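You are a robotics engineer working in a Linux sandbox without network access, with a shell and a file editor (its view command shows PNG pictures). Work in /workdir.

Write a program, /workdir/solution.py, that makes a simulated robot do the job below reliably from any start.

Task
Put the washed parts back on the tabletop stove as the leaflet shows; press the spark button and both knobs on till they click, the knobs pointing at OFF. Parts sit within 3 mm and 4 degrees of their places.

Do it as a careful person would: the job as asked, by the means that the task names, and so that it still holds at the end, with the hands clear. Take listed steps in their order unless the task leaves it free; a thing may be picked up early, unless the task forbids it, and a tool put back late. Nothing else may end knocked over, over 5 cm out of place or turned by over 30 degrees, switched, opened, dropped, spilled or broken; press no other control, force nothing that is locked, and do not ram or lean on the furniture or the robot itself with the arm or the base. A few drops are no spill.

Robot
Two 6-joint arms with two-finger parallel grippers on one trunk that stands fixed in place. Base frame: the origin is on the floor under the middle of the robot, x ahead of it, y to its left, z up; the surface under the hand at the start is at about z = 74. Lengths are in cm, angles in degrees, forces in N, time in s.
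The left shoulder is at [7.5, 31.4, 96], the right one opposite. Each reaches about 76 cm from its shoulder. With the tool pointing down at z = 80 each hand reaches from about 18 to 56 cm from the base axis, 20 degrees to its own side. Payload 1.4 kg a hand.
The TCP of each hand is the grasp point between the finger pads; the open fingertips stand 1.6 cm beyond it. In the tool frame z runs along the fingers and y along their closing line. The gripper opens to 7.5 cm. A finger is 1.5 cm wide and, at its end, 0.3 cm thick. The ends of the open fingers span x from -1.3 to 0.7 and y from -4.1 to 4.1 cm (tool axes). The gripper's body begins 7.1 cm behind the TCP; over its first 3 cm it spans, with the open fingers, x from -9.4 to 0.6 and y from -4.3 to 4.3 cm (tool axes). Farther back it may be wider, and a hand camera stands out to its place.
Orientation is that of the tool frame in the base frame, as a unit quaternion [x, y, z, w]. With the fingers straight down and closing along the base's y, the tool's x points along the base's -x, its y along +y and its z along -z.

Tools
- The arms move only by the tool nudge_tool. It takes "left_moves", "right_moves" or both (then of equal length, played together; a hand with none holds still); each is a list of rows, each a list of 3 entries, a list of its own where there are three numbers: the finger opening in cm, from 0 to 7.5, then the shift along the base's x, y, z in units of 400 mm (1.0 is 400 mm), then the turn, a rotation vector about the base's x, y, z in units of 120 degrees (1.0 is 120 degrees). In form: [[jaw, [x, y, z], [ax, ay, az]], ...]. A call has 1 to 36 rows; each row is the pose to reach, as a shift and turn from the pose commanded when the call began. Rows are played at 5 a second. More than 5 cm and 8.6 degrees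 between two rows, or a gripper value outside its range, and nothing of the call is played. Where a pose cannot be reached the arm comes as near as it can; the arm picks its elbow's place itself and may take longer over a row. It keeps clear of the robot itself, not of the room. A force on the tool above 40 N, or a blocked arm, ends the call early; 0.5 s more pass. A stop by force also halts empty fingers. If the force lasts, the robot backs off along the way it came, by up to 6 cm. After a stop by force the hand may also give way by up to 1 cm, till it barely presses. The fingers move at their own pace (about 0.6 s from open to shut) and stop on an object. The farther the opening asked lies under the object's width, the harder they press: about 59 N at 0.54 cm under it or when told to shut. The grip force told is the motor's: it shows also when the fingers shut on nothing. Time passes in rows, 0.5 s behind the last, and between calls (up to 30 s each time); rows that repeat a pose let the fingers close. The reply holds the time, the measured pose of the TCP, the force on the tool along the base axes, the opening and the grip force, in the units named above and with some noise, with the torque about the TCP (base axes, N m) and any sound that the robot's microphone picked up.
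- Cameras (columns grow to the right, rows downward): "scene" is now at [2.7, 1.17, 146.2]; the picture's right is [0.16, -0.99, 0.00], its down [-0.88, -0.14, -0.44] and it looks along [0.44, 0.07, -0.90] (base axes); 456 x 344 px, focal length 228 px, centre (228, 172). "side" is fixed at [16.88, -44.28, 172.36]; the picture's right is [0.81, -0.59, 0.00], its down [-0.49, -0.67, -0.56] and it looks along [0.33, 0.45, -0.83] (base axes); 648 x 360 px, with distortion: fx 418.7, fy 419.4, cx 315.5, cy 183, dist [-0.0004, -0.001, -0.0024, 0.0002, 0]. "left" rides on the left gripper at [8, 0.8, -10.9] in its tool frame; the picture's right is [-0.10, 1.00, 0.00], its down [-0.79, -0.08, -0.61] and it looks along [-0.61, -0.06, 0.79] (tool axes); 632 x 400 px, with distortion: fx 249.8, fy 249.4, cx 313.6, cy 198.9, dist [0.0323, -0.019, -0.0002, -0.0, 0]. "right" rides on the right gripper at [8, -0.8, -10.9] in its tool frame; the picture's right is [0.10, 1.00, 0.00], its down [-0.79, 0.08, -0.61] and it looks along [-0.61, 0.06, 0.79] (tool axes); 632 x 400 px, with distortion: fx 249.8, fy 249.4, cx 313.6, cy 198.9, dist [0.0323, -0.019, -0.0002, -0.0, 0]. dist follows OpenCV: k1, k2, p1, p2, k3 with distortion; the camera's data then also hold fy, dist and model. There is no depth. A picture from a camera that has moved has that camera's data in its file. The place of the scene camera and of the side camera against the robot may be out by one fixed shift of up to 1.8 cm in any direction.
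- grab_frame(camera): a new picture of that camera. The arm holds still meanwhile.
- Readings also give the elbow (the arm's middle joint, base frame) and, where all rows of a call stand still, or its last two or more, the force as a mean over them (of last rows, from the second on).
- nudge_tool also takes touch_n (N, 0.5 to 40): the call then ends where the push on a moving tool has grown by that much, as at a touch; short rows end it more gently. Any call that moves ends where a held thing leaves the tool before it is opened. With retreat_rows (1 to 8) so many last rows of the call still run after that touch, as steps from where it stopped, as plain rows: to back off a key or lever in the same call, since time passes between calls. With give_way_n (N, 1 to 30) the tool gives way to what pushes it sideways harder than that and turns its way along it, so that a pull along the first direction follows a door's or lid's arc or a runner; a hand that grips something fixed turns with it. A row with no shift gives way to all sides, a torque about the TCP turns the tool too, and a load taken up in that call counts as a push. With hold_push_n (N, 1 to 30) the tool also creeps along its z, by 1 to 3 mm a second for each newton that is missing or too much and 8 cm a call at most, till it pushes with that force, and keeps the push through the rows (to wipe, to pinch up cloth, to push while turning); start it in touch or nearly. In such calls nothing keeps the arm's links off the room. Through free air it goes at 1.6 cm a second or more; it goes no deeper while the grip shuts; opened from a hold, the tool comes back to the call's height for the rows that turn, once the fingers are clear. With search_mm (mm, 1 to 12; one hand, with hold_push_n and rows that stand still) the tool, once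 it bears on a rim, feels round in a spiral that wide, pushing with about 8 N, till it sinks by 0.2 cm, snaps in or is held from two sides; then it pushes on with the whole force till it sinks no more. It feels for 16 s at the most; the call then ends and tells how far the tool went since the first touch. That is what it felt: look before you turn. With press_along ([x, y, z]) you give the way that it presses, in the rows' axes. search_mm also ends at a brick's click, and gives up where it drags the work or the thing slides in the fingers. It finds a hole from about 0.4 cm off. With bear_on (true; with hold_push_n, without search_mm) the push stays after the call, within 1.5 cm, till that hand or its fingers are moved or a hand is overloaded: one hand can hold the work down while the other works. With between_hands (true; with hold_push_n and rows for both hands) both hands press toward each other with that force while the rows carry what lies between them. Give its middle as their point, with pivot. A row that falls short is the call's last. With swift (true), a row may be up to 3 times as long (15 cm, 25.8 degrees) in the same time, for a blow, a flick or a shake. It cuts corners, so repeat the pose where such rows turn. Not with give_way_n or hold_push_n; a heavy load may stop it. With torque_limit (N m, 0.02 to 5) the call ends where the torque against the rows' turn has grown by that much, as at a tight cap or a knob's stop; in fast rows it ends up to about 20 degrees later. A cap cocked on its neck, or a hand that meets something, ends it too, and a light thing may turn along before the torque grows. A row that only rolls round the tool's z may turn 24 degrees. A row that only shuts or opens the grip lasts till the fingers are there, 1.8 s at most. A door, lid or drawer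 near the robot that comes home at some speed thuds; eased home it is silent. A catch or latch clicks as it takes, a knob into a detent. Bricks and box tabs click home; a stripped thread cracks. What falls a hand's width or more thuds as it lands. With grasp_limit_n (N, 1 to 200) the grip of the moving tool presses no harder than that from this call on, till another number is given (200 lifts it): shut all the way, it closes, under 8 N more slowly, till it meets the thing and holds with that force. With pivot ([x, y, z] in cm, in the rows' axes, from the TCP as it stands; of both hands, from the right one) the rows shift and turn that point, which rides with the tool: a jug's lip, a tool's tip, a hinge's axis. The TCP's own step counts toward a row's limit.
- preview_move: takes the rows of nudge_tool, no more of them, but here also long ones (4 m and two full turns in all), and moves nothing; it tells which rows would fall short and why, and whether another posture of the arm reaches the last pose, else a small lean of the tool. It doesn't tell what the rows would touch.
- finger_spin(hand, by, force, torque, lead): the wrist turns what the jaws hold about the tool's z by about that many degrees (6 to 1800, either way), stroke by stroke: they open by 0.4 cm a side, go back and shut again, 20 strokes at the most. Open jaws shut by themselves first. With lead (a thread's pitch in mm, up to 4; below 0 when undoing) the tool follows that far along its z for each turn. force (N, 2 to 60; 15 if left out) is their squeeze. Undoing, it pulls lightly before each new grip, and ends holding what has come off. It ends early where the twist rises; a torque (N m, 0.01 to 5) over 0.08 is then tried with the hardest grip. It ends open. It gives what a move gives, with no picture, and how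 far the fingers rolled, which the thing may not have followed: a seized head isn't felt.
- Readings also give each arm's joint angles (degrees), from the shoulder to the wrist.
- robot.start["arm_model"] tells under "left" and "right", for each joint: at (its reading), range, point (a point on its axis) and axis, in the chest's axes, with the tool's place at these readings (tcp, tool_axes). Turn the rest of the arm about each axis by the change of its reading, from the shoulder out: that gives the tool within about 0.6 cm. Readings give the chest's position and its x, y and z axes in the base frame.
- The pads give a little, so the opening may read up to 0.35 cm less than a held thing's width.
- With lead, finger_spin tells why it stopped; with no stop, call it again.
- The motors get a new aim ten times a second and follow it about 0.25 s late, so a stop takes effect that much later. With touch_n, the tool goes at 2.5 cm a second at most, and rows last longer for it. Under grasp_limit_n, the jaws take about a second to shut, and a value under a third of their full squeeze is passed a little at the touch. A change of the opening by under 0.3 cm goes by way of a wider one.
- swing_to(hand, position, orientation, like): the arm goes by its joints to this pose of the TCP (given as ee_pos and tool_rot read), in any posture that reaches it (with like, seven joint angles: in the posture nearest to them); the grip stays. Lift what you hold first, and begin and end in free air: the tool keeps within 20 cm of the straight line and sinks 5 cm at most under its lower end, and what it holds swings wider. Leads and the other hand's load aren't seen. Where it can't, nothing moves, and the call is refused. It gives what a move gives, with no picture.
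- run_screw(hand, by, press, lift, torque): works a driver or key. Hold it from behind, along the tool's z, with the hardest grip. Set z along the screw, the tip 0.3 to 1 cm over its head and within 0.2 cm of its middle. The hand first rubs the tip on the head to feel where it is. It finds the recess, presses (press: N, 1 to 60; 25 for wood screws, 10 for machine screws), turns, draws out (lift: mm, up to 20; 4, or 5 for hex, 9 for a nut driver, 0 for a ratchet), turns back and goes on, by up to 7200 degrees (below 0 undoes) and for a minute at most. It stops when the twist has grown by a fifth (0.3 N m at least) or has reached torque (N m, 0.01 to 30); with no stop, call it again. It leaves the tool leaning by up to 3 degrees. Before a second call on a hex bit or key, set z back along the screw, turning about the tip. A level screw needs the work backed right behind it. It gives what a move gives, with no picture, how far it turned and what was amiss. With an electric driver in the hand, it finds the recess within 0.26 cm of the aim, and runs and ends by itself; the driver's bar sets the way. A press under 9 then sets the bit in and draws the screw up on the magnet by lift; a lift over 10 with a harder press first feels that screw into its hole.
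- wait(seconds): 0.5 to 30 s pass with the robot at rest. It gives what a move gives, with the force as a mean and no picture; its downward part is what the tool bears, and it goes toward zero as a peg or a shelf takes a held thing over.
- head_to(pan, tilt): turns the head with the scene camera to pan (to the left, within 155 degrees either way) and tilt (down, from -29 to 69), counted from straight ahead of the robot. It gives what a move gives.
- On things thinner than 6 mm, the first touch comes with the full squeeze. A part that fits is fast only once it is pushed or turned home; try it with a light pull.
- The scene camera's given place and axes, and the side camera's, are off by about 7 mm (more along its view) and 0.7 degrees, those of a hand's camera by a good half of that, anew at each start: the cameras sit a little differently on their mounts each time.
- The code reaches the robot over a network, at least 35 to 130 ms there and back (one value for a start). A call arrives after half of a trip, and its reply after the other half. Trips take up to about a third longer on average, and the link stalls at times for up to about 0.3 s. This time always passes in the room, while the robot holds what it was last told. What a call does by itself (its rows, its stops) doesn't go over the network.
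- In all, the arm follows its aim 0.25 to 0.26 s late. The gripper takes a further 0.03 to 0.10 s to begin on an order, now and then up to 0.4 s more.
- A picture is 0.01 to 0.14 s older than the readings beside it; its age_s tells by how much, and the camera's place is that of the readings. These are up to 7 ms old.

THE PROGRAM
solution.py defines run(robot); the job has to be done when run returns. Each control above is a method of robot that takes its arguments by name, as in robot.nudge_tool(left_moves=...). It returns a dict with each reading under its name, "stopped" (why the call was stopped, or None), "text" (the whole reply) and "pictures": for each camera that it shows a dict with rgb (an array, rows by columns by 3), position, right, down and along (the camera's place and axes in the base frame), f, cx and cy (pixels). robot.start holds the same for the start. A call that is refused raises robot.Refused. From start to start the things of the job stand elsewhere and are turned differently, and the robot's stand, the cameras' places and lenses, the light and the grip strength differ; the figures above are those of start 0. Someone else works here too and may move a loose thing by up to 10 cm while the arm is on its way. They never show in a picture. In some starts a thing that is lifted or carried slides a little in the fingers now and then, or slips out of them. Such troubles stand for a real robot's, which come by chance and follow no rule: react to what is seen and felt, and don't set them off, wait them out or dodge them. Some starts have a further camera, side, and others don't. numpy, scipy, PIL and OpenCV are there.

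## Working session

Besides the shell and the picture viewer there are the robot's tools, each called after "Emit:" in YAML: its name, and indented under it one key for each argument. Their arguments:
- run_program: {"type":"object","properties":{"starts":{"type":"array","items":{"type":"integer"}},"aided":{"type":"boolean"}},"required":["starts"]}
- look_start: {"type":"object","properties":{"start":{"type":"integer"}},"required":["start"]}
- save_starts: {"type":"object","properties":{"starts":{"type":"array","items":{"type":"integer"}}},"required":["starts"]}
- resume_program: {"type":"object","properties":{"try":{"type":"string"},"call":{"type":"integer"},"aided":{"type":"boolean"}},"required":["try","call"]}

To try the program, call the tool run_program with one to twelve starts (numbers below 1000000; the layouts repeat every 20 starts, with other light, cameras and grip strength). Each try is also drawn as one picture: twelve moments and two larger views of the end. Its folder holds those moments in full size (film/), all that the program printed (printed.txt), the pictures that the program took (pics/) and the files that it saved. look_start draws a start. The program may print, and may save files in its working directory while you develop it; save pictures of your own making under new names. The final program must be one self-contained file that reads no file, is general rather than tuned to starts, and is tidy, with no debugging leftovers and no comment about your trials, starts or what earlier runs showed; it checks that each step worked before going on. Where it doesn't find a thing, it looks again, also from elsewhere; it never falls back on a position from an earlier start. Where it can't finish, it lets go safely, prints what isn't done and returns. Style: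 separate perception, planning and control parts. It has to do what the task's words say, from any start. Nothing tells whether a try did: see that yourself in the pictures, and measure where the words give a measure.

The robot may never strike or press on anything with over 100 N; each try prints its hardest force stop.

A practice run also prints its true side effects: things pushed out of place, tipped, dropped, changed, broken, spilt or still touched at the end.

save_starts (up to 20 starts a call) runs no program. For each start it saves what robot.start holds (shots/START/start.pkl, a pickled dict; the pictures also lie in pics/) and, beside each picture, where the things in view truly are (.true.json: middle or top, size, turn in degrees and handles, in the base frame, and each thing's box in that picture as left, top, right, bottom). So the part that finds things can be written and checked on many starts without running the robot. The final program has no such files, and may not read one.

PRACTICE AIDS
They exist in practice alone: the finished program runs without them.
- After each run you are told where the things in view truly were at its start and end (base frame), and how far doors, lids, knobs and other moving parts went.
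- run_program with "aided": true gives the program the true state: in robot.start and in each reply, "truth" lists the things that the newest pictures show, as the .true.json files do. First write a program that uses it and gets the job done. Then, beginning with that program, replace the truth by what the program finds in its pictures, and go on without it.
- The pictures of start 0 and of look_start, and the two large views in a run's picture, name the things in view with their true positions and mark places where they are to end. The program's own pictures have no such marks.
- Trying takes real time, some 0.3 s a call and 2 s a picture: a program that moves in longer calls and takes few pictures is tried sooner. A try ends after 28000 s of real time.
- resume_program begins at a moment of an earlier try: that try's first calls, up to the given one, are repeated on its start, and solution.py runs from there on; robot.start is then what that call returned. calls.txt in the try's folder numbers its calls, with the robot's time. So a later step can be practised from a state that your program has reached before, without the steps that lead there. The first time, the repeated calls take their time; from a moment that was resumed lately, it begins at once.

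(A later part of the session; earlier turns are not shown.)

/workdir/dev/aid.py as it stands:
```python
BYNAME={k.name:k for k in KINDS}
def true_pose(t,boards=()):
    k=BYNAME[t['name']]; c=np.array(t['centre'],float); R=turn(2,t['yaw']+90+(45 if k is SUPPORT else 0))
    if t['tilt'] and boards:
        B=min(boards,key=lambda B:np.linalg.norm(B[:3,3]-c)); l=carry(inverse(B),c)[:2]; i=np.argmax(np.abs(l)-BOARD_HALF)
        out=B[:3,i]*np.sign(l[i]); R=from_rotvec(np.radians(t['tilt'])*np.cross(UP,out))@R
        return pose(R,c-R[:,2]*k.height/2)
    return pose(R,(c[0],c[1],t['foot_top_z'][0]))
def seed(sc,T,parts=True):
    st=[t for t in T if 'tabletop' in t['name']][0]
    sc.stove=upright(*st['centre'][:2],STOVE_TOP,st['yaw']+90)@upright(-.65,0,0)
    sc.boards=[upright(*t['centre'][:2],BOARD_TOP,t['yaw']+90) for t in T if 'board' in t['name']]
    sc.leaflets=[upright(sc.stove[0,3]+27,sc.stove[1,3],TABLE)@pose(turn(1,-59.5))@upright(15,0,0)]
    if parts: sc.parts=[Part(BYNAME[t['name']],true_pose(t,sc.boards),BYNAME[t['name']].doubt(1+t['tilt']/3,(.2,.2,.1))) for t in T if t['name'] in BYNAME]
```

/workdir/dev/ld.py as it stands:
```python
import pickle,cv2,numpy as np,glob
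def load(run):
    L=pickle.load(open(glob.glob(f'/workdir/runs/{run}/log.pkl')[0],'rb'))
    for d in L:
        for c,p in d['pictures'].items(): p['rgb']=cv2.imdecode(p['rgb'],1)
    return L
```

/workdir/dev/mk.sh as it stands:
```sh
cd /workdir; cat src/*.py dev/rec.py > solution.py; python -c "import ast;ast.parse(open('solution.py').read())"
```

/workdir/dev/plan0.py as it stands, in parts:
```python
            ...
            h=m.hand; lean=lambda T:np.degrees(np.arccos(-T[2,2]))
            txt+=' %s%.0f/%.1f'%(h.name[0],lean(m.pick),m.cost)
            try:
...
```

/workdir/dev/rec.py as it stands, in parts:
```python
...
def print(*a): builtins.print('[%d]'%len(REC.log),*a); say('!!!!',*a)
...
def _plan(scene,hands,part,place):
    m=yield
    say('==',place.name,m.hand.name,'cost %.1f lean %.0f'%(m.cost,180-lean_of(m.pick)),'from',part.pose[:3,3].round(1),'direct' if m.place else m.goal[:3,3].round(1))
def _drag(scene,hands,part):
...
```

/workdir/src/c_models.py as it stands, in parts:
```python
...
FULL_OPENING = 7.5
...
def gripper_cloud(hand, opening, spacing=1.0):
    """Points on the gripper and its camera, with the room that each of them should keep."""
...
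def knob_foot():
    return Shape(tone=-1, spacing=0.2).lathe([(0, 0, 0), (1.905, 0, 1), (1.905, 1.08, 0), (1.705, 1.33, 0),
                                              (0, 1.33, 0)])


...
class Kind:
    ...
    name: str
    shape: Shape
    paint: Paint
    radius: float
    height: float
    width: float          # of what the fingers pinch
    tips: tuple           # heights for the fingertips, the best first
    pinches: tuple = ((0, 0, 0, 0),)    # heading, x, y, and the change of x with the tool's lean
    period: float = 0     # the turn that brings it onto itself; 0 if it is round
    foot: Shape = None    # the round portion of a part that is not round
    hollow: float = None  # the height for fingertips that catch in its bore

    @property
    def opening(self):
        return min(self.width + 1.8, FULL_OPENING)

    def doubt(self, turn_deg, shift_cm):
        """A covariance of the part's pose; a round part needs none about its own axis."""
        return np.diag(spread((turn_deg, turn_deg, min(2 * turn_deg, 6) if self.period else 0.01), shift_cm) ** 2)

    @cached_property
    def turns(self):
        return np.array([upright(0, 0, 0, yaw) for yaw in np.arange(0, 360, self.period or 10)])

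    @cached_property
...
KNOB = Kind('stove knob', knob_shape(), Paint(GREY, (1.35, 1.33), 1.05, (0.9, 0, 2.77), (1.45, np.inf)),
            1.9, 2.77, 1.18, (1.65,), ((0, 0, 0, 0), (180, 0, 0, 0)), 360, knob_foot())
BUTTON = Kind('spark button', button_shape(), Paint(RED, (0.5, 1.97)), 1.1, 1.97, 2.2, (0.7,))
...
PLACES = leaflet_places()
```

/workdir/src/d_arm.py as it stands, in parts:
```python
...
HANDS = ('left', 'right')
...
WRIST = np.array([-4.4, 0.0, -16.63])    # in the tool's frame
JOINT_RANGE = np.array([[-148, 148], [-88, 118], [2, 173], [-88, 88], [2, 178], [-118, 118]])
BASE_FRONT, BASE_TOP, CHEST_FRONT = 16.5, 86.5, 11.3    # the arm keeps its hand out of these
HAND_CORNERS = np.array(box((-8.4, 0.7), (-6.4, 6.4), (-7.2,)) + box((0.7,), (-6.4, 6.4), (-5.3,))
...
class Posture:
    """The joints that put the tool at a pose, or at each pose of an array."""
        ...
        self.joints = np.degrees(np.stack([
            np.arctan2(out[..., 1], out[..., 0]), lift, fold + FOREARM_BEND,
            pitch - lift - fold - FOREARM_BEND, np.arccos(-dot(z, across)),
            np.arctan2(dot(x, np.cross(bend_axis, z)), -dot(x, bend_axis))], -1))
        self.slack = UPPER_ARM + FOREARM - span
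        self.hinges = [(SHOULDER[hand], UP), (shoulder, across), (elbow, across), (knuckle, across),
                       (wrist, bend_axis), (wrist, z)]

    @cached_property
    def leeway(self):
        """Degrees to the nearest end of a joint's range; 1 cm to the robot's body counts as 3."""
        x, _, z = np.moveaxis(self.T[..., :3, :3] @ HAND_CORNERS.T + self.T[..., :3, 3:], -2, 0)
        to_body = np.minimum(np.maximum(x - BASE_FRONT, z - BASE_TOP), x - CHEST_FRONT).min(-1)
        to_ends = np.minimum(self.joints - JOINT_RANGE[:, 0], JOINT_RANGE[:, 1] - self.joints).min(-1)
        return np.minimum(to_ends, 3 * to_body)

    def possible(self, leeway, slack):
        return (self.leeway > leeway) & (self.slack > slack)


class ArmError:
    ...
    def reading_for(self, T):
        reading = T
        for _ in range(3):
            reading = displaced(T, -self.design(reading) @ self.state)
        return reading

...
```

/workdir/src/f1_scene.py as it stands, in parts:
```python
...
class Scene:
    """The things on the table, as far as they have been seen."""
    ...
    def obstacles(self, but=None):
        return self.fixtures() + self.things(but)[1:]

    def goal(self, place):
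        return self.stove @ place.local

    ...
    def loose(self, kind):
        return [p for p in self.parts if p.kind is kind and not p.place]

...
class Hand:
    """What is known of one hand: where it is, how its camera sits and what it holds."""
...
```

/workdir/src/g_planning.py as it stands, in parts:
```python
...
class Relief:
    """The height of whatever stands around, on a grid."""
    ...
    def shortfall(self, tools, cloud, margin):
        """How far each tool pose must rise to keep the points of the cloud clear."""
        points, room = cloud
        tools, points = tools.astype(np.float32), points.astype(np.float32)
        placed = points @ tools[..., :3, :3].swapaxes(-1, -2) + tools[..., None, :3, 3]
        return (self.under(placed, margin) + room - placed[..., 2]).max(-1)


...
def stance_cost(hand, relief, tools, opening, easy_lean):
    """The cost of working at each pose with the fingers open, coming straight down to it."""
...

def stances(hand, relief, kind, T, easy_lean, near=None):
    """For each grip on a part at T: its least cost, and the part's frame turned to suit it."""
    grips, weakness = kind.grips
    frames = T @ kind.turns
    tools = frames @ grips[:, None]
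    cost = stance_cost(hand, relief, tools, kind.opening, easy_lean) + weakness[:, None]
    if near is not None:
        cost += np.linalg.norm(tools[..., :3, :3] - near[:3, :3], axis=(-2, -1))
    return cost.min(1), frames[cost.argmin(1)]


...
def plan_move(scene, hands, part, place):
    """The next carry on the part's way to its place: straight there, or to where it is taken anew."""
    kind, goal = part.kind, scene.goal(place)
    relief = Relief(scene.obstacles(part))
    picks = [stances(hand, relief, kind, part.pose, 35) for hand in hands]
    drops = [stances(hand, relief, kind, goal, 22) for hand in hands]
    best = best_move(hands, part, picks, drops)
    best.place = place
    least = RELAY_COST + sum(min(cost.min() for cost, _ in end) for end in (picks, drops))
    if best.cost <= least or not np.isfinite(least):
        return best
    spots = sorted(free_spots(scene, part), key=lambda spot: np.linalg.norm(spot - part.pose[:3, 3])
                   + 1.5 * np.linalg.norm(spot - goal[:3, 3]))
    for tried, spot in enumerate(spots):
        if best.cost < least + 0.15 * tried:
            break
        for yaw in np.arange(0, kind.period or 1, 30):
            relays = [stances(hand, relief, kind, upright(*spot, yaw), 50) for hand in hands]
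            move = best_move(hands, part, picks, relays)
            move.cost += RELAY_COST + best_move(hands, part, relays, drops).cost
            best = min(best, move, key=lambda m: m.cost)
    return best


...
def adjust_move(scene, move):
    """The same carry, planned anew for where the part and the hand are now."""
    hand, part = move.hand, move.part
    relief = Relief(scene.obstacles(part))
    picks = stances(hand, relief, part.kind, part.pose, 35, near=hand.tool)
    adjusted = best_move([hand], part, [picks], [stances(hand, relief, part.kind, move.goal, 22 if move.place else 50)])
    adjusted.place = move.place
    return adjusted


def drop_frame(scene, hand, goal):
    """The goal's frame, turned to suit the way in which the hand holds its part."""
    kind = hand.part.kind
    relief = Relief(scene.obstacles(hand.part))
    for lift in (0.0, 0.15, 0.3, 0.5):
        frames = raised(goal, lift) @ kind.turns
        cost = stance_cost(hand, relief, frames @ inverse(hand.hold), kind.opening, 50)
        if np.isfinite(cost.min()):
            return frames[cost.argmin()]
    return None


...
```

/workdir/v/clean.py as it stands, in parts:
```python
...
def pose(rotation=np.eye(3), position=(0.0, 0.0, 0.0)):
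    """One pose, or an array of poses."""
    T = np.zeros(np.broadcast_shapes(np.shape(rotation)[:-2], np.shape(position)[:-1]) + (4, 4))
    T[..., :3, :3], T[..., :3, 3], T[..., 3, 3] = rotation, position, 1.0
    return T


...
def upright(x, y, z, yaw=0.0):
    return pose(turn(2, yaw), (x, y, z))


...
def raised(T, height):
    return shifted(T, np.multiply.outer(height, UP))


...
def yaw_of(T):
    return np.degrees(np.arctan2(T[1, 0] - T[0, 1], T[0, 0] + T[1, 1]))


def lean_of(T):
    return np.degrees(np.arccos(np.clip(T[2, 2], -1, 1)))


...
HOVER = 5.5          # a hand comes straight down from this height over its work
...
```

```bash
cd /workdir && python - <<'EOF'
def sub(p,a,b,n=1):
    s=open(p).read(); assert s.count(a)>=1,(p,a); open(p,'w').write(s.replace(a,b))
sub('src/d_arm.py','[2, 173]','[2, 163]')
sub('src/d_arm.py','16.5, 86.5, 11.3','16.0, 86.5, 11.3')
sub('src/c_models.py','''    hollow: float = None  # the height for fingertips that catch in its bore

    @property
    def opening(self):
        return min(self.width + 1.8, FULL_OPENING)
''','''    hollow: float = None  # the height for fingertips that catch in its bore
    twists: tuple = (0,)  # turns by which the closing fingers can bring it round

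    @property
    def opening(self):
        return min(self.width + 1.8 + max(self.twists) / 40, FULL_OPENING)
''')
sub('src/c_models.py','''360, knob_foot())''','''360, knob_foot(), twists=(0, -15, 15, -30, 30))''')
sub('src/c_models.py','''    @cached_property
    def turns(self):
        return np.array([upright(0, 0, 0, yaw) for yaw in np.arange(0, 360, self.period or 10)])
''','''    def turns(self, twists=(0,)):
        """The turns that bring it onto itself, each with each of the twists."""
        return np.array([upright(0, 0, 0, yaw + twist) for yaw in range(0, 360, self.period or 10) for twist in twists])
''')
sub('src/g_planning.py','''def stances(hand, relief, kind, T, easy_lean, near=None):
    """For each grip on a part at T: its least cost, and the part's frame turned to suit it."""
    grips, weakness = kind.grips
    frames = T @ kind.turns
    tools = frames @ grips[:, None]
    cost = stance_cost(hand, relief, tools, kind.opening, easy_lean) + weakness[:, None]
''','''def stances(hand, relief, kind, T, easy_lean, twists=(0,), near=None):
    """For each grip on a part at T: its least cost, and the part's frame turned to suit it."""
    grips, weakness = kind.grips
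    frames = T @ kind.turns(twists)
    tools = frames @ grips[:, None]
    cost = (stance_cost(hand, relief, tools, kind.opening, easy_lean) + weakness[:, None]
            + np.resize(twists, len(frames)) ** 2 / 200)
''')
sub('src/g_planning.py','stances(hand, relief, kind, part.pose, 35) for','stances(hand, relief, kind, part.pose, 35, kind.twists) for')
sub('src/g_planning.py','part.pose, 35, near=hand.tool)','part.pose, 35, part.kind.twists, hand.tool)')
sub('src/g_planning.py','raised(goal, lift) @ kind.turns','raised(goal, lift) @ kind.turns()')
sub('src/c_models.py','period: float = 0     # the turn','period: int = 0       # the turn')
EOF
grep -n "\.turns" src/*.py; sed -i "s/txt+=' %s%.0f\/%.1f'%(h.name\[0\],lean(m.pick),m.cost)/txt+=' %s%.0f\/%.1f'%(h.name[0],lean(m.pick),m.cost)+('t%.0f'%yaw_of(m.turn) if part.kind is KNOB else '')/" dev/plan0.py; (OMP_NUM_THREADS=1 python dev/plan0.py 13 18 9 0 2 > /tmp/p0a.txt 2>&1 &) ; OMP_NUM_THREADS=1 python dev/plan0.py 11 19 8 7 3; sleep 5; cat /tmp/p0a.txt
```

```text
src/g_planning.py:67:    frames = T @ kind.turns(twists)
src/g_planning.py:189:        frames = raised(goal, lift) @ kind.turns()
layout 11 13
  Ldrip pan: l0/0.0 | Rdrip pan: r5/0.4 | Llarge head: l10/0.3 | Rsmall head: r10/0.4 | Llarge flame: r5/2.3>(32,3,81) l0/0.0 | Rsmall flame: l15/0.7 | Llarge cap: l0/0.1 | Rsmall cap: r20/1.5 | Lpan support: l0/0.1 | Rpan support: r0/0.3 | Lstove knob: l10/3.5t0>(27,36,75) l0/0.4t0 | Rstove knob: l0/2.7t15 | spark button: r5/0.1 16.3s
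layout 19 13
  Ldrip pan: l0/0.1 | Rdrip pan: r7/0.4 | Llarge head: l10/0.3 | Rsmall head: r40/4.6 | Llarge flame: r5/2.3>(32,8,81) l0/0.0 | Rsmall flame: l10/0.3 | Llarge cap: l5/0.6 | Rsmall cap: r20/1.2 | Lpan support: l0/0.1 | Rpan support: r5/0.6 | Lstove knob: NONE | Rstove knob: r5/0.3t0 | spark button: r15/0.6 13.3s
layout 8 13
  Ldrip pan: l0/0.0 | Rdrip pan: r6/0.5 | Llarge head: l10/0.3 | Rsmall head: r20/1.2 | Llarge flame: r0/2.2>(32,3,81) l0/0.0 | Rsmall flame: l15/0.6 | Llarge cap: l0/0.0 | Rsmall cap: r10/0.4 | Lpan support: l0/0.1 | Rpan support: r0/0.3 | Lstove knob: l10/3.5t0>(26,36,75) l0/0.4t0 | Rstove knob: r5/0.4t0 | spark button: r5/0.1 12.0s
layout 7 13
  Ldrip pan: l0/0.0 | Rdrip pan: r4/0.7 | Llarge head: l10/0.3 | Rsmall head: r15/0.8 | Llarge flame: r5/2.3>(32,3,81) l0/0.0 | Rsmall flame: l15/0.6 | Llarge cap: l0/0.0 | Rsmall cap: r15/1.0 | Lpan support: l0/0.1 | Rpan support: r5/0.2 | Lstove knob: l5/3.3t0>(26,36,75) l0/0.4t0 | Rstove knob: r5/0.7t0 | spark button: r5/0.1 13.5s
layout 3 13
  Ldrip pan: l0/0.7 | Rdrip pan: r5/1.3 | Llarge head: l20/1.6 | Rsmall head: r50/5.5>(38,4,81) l10/0.3 | Llarge flame: l25/2.7 | Rsmall flame: l10/0.5 | Llarge cap: l5/0.1 | Rsmall cap: r30/3.4 | Lpan support: l0/0.2 | Rpan support: r25/1.9 | Lstove knob: l5/3.3t0>(31,46,75) l0/0.5t0 | Rstove knob: l0/0.4t0 | spark button: l20/1.4 17.0s
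layout 13 13
  Ldrip pan: l0/0.0 | Rdrip pan: r0/0.0 | Llarge head: l0/0.0 | Rsmall head: r15/0.7 | Llarge flame: r25/2.1 | Rsmall flame: l15/0.6 | Llarge cap: l0/0.0 | Rsmall cap: r15/2.1 | Lpan support: l5/0.1 | Rpan support: r5/0.1 | Lstove knob: l5/0.9t0 | Rstove knob: r15/1.0t0 | spark button: r0/0.0 12.2s
layout 18 13
  Ldrip pan: l0/0.0 | Rdrip pan: r5/0.5 | Llarge head: l10/0.3 | Rsmall head: r25/2.3 | Llarge flame: r0/2.7>(32,3,81) l0/0.0 | Rsmall flame: l15/0.6 | Llarge cap: l0/0.0 | Rsmall cap: r10/0.4 | Lpan support: l0/0.1 | Rpan support: r5/0.1 | Lstove knob: l10/3.5t0>(26,36,75) l0/0.4t0 | Rstove knob: r0/2.9t0>(32,3,81) l0/0.3t0 | spark button: r5/0.1 14.2s
layout 9 13
  Ldrip pan: l5/0.1 | Rdrip pan: r2/0.7 | Llarge head: l20/1.2 | Rsmall head: r45/5.2>(57,-29,75) r15/0.6 | Llarge flame: r0/2.6>(37,-2,81) l10/0.3 | Rsmall flame: l30/2.6 | Llarge cap: l10/0.3 | Rsmall cap: r15/0.7 | Lpan support: l0/0.1 | Rpan support: r3/0.1 | Lstove knob: l0/0.6t0 | Rstove knob: r0/0.1t0 | spark button: r5/0.1 14.5s
layout 0 13
  Ldrip pan: l5/0.3 | Rdrip pan: r14/2.4 | Llarge head: l20/1.2 | Rsmall head: r33/5.1>(54,-15,75) r20/1.2 | Llarge flame: r9/2.4>(36,8,81) l0/0.0 | Rsmall flame: l15/0.7 | Llarge cap: l5/0.1 | Rsmall cap: r20/1.7 | Lpan support: l0/0.1 | Rpan support: r10/0.7 | Lstove knob: l10/3.6t0>(30,41,75) l0/0.6t0 | Rstove knob: r0/0.2t0 | spark button: r15/0.8 17.7s
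layout 2 13
  Ldrip pan: l5/0.2 | Rdrip pan: r5/0.1 | Llarge head: l20/1.2 | Rsmall head: r40/4.7 | Llarge flame: r0/2.5>(38,-2,81) l10/0.3 | Rsmall flame: l30/2.6 | Llarge cap: l10/0.4 | Rsmall cap: r15/0.7 | Lpan support: l0/0.1 | Rpan support: r5/0.2 | Lstove knob: l10/4.4t0>(32,27,75) l0/0.7t0 | Rstove knob: r0/0.2t0 | spark button: r5/0.1 15.8s
```

```bash
cd /workdir && cat > dev/k3.py <<'EOF'
exec(open('/workdir/dev/ba.py').read()); exec(open('/workdir/dev/aid.py').read())
import json
n=int(sys.argv[1]); s=pickle.load(open(f'shots/{n}/start.pkl','rb')); T=json.load(open(f'shots/{n}/pics/000_scene.true.json'))['things']
sc=Scene(); seed(sc,T); hands=[Hand(h,s,s['pictures'][h]) for h in HANDS]
part=max(sc.loose(KNOB),key=lambda p:p.pose[1,3]); h=hands[0]
sc.parts=[p for p in sc.parts if p.kind in (KNOB,BUTTON)]
relief=Relief(sc.obstacles(part))
for tw in (-30,30):
  for g in KNOB.grips[0][:18]:
    tool=part.pose@upright(0,0,0,tw)@g; P=Posture(h.name,h.error.reading_for(tool));  Q=Posture(h.name,h.error.reading_for(raised(tool,HOVER)))
    print('head %4.0f lean %3.0f'%(np.degrees(np.arctan2(-tool[0,1],tool[1,1])),180-lean_of(tool)),P.joints.round(),'lee %.1f %.1f'%(P.leeway,Q.leeway),'short %.1f'%relief.shortfall(tool,gripper_cloud(h.name,KNOB.opening),0.4), 'hover',Q.joints.round(), stance_cost(h,relief,tool[None],KNOB.opening,35))
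m=plan_move(sc,hands,part,PLACES[10]); print(m.cost,m.goal[:3,3])
EOF
python dev/k3.py 19
```

```text
head   62 lean  11 [ 22.  19. 139.  33.  88. -40.] lee 6.4 7.9 short 0.4 hover [ 22.   9. 135.  48.  88. -40.] [inf]
head -118 lean  30 [-34.  16. 162.  12. 119.  82.] lee -10.7 -2.0 short -1.6 hover [-34.  -3. 158.  34. 119.  82.] [inf]
head   62 lean   7 [ 20.  15. 143.  30.  90. -43.] lee 5.6 7.9 short 0.3 hover [ 20.   5. 138.  45.  90. -43.] [inf]
head -118 lean  25 [-30.  12. 162.  13. 114.  88.] lee -10.1 0.9 short -1.6 hover [-30.  -7. 158.  36. 114.  88.] [inf]
head   62 lean   5 [ 17.  12. 146.  27.  94. -45.] lee 4.9 7.6 short 0.4 hover [ 17.   1. 141.  43.  94. -45.] [inf]
head -118 lean  20 [-25.   8. 162.  15. 110.  93.] lee -9.3 3.6 short -1.6 hover [-25. -10. 157.  37. 110.  93.] [inf]
head   62 lean   7 [ 14.   8. 149.  24.  97. -48.] lee 4.0 7.3 short 0.9 hover [ 14.  -3. 143.  41.  97. -48.] [inf]
head -118 lean  16 [-20.   5. 162.  17. 105.  98.] lee -8.4 5.9 short -0.6 hover [-20. -11. 156.  39. 105.  98.] [inf]
head   62 lean  11 [ 11.   5. 152.  21. 101. -51.] lee 2.6 6.8 short 0.9 hover [ 11.  -6. 146.  39. 101. -51.] [inf]
head -118 lean  11 [-15.   3. 160.  20. 100. 103.] lee -7.4 6.9 short -0.5 hover [-15. -12. 155.  41. 100. 103.] [inf]
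head   62 lean  16 [  7.   3. 155.  19. 105. -54.] lee 0.8 6.3 short 0.6 hover [  7. -10. 148.  37. 105. -54.] [inf]
head -118 lean   7 [-10.   2. 159.  23.  96. 108.] lee -5.4 7.6 short 0.4 hover [-10. -12. 153.  43.  96. 108.] [inf]
head   62 lean  20 [  3.   1. 157.  17. 110. -58.] lee -2.2 5.8 short 0.2 hover [  3. -12. 150.  36. 110. -58.] [inf]
head -118 lean   5 [ -5.   2. 157.  26.  92. 113.] lee -3.0 5.4 short 0.4 hover [ -5. -11. 151.  46.  92. 113.] [inf]
head   62 lean  25 [ -2.  -1. 159.  15. 115. -62.] lee -3.5 5.2 short 0.1 hover [ -2. -14. 152.  35. 115. -62.] [inf]
head -118 lean   7 [ -0.   4. 154.  30.  88. 117.] lee -0.7 0.7 short 1.0 hover [ -0.  -9. 148.  48.  88. 117.] [inf]
head   62 lean  30 [ -7.  -1. 161.  14. 120. -66.] lee -4.6 3.8 short -0.6 hover [ -7. -15. 154.  35. 120. -66.] [inf]
head -118 lean  11 [  4.   5. 152.  33.  84. 122.] lee -3.8 -3.8 short 0.4 hover [  4.  -6. 146.  51.  84. 122.] [inf]
head  122 lean  12 [ 36.  -1. 165.  12.  79. -85.] lee -11.6 2.4 short -1.7 hover [ 36. -18. 158.  35.  79. -85.] [inf]
head  -58 lean  30 [-20.  29. 137.  35. 112.  33.] lee 7.2 7.4 short 3.4 hover [-20.  18. 135.  49. 112.  33.] [inf]
head  122 lean   8 [ 31.  -4. 165.  13.  85. -91.] lee -9.2 3.2 short -1.5 hover [ 30. -20. 158.  36.  85. -91.] [inf]
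head  -58 lean  25 [-18.  24. 141.  31. 110.  36.] lee 6.4 6.5 short 3.1 hover [-18.  13. 138.  46. 110.  36.] [inf]
head  122 lean   6 [ 25.  -5. 164.  15.  90. -97.] lee -7.0 4.1 short -1.5 hover [ 25. -20. 157.  38.  90. -97.] [inf]
head  -58 lean  20 [-16.  20. 144.  28. 107.  40.] lee 5.6 5.7 short 2.9 hover [-16.   8. 141.  43. 107.  40.] [inf]
head  122 lean   7 [  19.   -5.  163.   18.   96. -103.] lee -5.0 5.0 short -1.5 hover [  19.  -20.  156.   40.   96. -103.] [inf]
head  -58 lean  15 [-14.  15. 148.  24. 104.  43.] lee 4.7 4.9 short 2.6 hover [-14.   3. 143.  41. 104.  43.] [inf]
head  122 lean  11 [  13.   -4.  162.   21.  101. -109.] lee -3.2 6.1 short -1.5 hover [  13.  -18.  154.   42.  101. -109.] [inf]
head  -58 lean  11 [-11.  11. 151.  21. 101.  47.] lee 3.9 4.1 short 2.4 hover [-11.  -2. 146.  39. 101.  47.] [inf]
head  122 lean  15 [   8.   -2.  159.   24.  106. -115.] lee -1.4 3.2 short -1.5 hover [   8.  -15.  152.   44.  106. -115.] [inf]
head  -58 lean   7 [ -8.   6. 154.  18.  97.  50.] lee 2.9 3.9 short 2.1 hover [ -8.  -7. 148.  37.  97.  50.] [inf]
head  122 lean  20 [   3.    1.  157.   28.  110. -121.] lee -2.8 -2.8 short -1.5 hover [   3.  -12.  150.   47.  110. -121.] [inf]
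head  -58 lean   6 [ -4.   2. 157.  16.  93.  54.] lee 1.8 3.9 short 1.8 hover [ -4. -11. 151.  36.  93.  54.] [inf]
head  122 lean  25 [  -2.    5.  154.   32.  113. -127.] lee -8.7 -8.7 short -0.7 hover [  -2.   -8.  148.   50.  113. -127.] [inf]
head  -58 lean   8 [ -0.  -1. 159.  14.  88.  58.] lee 0.6 3.7 short 0.8 hover [ -0. -15. 153.  35.  88.  58.] [inf]
head  122 lean  30 [  -6.    9.  151.   36.  116. -132.] lee -14.4 -14.4 short -0.5 hover [  -6.   -3.  145.   54.  116. -132.] [inf]
head  -58 lean  12 [  4.  -4. 161.  13.  83.  63.] lee -2.0 3.4 short 0.5 hover [  4. -18. 154.  34.  83.  63.] [inf]
inf [31.11 22.31 80.63]
```

```bash
cd /workdir && cat > dev/k3.py <<'EOF'
exec(open('/workdir/dev/ba.py').read()); exec(open('/workdir/dev/aid.py').read())
import json
n=int(sys.argv[1]); s=pickle.load(open(f'shots/{n}/start.pkl','rb')); T=json.load(open(f'shots/{n}/pics/000_scene.true.json'))['things']
sc=Scene(); seed(sc,T); hands=[Hand(h,s,s['pictures'][h]) for h in HANDS]
part=max(sc.loose(KNOB),key=lambda p:p.pose[1,3]); h=hands[0]
print(part.pose)
sc.parts=[p for p in sc.parts if p.kind in (KNOB,BUTTON)]
relief=Relief(sc.obstacles(part))
for tw in (0,-5,-10,-15,-20,-25,10,20):
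    out=[]
    for g in KNOB.grips[0][:20:2]:
        tool=part.pose@upright(0,0,0,tw)@g; P=Posture(h.name,h.error.reading_for(tool));
        out.append('%4.1f %4.1f %4.1f'%(P.leeway,*[relief.shortfall(tool,gripper_cloud(h.name,o),0.4) for o in (2.6,3.0)]))
    print('%3d'%tw,' | '.join(out))
EOF
python dev/k3.py 19
```

```text
[[-0.035 -0.999  0.    23.1  ]
 [ 0.981 -0.034 -0.191 33.564]
 [ 0.191 -0.007  0.982 74.34 ]
 [ 0.     0.     0.     1.   ]]
  0  1.0 -1.9 -1.9 |  1.1 -1.9 -1.9 |  1.2 -1.9 -1.9 |  1.3 -1.8 -1.1 |  1.4 -1.7 -0.9 |  1.5 -1.5 -0.4 |  2.4 -0.8 -0.4 |  2.4 -0.7 -0.5 |  2.4 -0.6 -0.1 |  2.4 -0.4  0.1
 -5  2.4 -1.9 -1.9 |  2.3 -1.9 -1.9 |  2.2 -1.9 -1.1 |  2.2 -1.8 -1.0 |  2.1 -1.6 -0.4 |  2.0 -1.5 -0.4 |  1.9 -1.3 -0.4 |  1.8 -1.1 -0.3 |  1.7 -0.5 -0.1 |  1.5 -0.6  0.1
-10  2.9 -1.9 -1.9 |  2.7 -1.9 -1.2 |  2.5 -1.9 -1.1 |  2.3 -1.8 -0.9 |  2.1 -0.8 -0.8 |  1.8 -0.8 -0.7 |  1.5 -1.4 -0.4 |  1.2 -1.5 -0.6 |  0.9 -0.8 -0.7 |  0.6 -0.5 -0.5
-15  3.6 -1.8 -1.8 |  3.2 -1.8 -1.1 |  2.9 -1.8 -0.5 |  2.5 -1.7 -0.8 |  2.2 -1.6 -0.7 |  1.8 -1.5 -0.8 |  1.3 -1.3 -0.7 |  0.9 -1.7 -1.0 |  0.4 -1.7 -1.3 | -0.1 -1.7 -1.1
-20  4.4 -1.8 -1.0 |  3.9 -1.8 -0.5 |  3.4 -0.8 -0.4 |  3.0 -1.8 -0.3 |  2.5 -1.7 -0.2 |  1.9 -1.6 -0.5 |  1.3 -1.7 -0.5 |  0.6 -1.7 -0.6 | -0.0 -1.7 -1.3 | -0.6 -1.7 -1.7
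-25  5.3 -1.8 -1.0 |  4.7 -0.7 -0.4 |  4.1 -0.7 -0.2 |  3.5 -0.8 -0.2 |  2.9 -1.6 -0.3 |  1.6 -1.6 -0.4 |  0.5 -1.6 -0.5 | -0.6 -0.9 -0.9 | -1.6 -1.7 -1.0 | -2.5 -1.7 -1.6
 10 -4.1 -1.8 -1.8 | -3.7 -1.9 -1.8 | -3.4 -1.9 -1.9 | -3.0 -1.8 -1.8 | -1.4 -1.7 -1.0 |  0.3 -1.7 -0.9 |  1.9 -1.5 -0.4 |  3.2 -0.7  0.3 |  4.2 -0.3  0.4 | -0.0  0.3  0.5
 20 -8.4 -1.8 -1.8 | -7.9 -1.8 -1.8 | -6.0 -1.8 -1.6 | -4.1 -1.6 -1.7 | -2.3 -1.6 -1.6 | -0.5 -1.6 -1.6 |  1.1 -1.6 -0.9 |  1.9 -0.8 -0.4 | -4.2 -0.4 -0.2 | -10.4  1.1  0.5
```

View /workdir/shots/19/pics/000_scene.png

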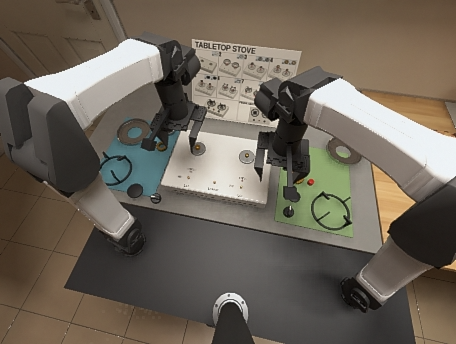

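```bash
cd /workdir && python - <<'EOF'
def sub(p,a,b,n=1):
    s=open(p).read(); assert s.count(a)>=1,(p,a); open(p,'w').write(s.replace(a,b))
sub('src/c_models.py',' + max(self.twists) / 40','')
sub('src/c_models.py','(0, -15, 15, -30, 30)','(0, -12, 12, -22, 22)')
sub('src/g_planning.py','** 2 / 200)','** 2 / 150)')
sub('dev/rec.py',"""'from',part.pose""","""'twist %.0f'%yaw_of(m.turn),'from',part.pose""")
EOF
OMP_NUM_THREADS=1 python dev/plan0.py 19 11; sh dev/mk.sh
```

```text
layout 19 13
  Ldrip pan: l0/0.1 | Rdrip pan: r7/0.4 | Llarge head: l10/0.3 | Rsmall head: r40/4.6 | Llarge flame: r5/2.3>(32,8,81) l0/0.0 | Rsmall flame: l10/0.3 | Llarge cap: l5/0.6 | Rsmall cap: r20/1.2 | Lpan support: l0/0.1 | Rpan support: r5/0.6 | Lstove knob: l5/2.8t-12 | Rstove knob: r5/0.3t0 | spark button: r15/0.6 15.6s
layout 11 13
  Ldrip pan: l0/0.0 | Rdrip pan: r5/0.4 | Llarge head: l10/0.3 | Rsmall head: r10/0.4 | Llarge flame: r5/2.3>(32,3,81) l0/0.0 | Rsmall flame: l15/0.7 | Llarge cap: l0/0.1 | Rsmall cap: r20/1.5 | Lpan support: l0/0.1 | Rpan support: r0/0.3 | Lstove knob: l15/3.5t0>(27,36,75) l0/0.4t0 | Rstove knob: l0/1.6t0 | spark button: r5/0.1 13.1s
```

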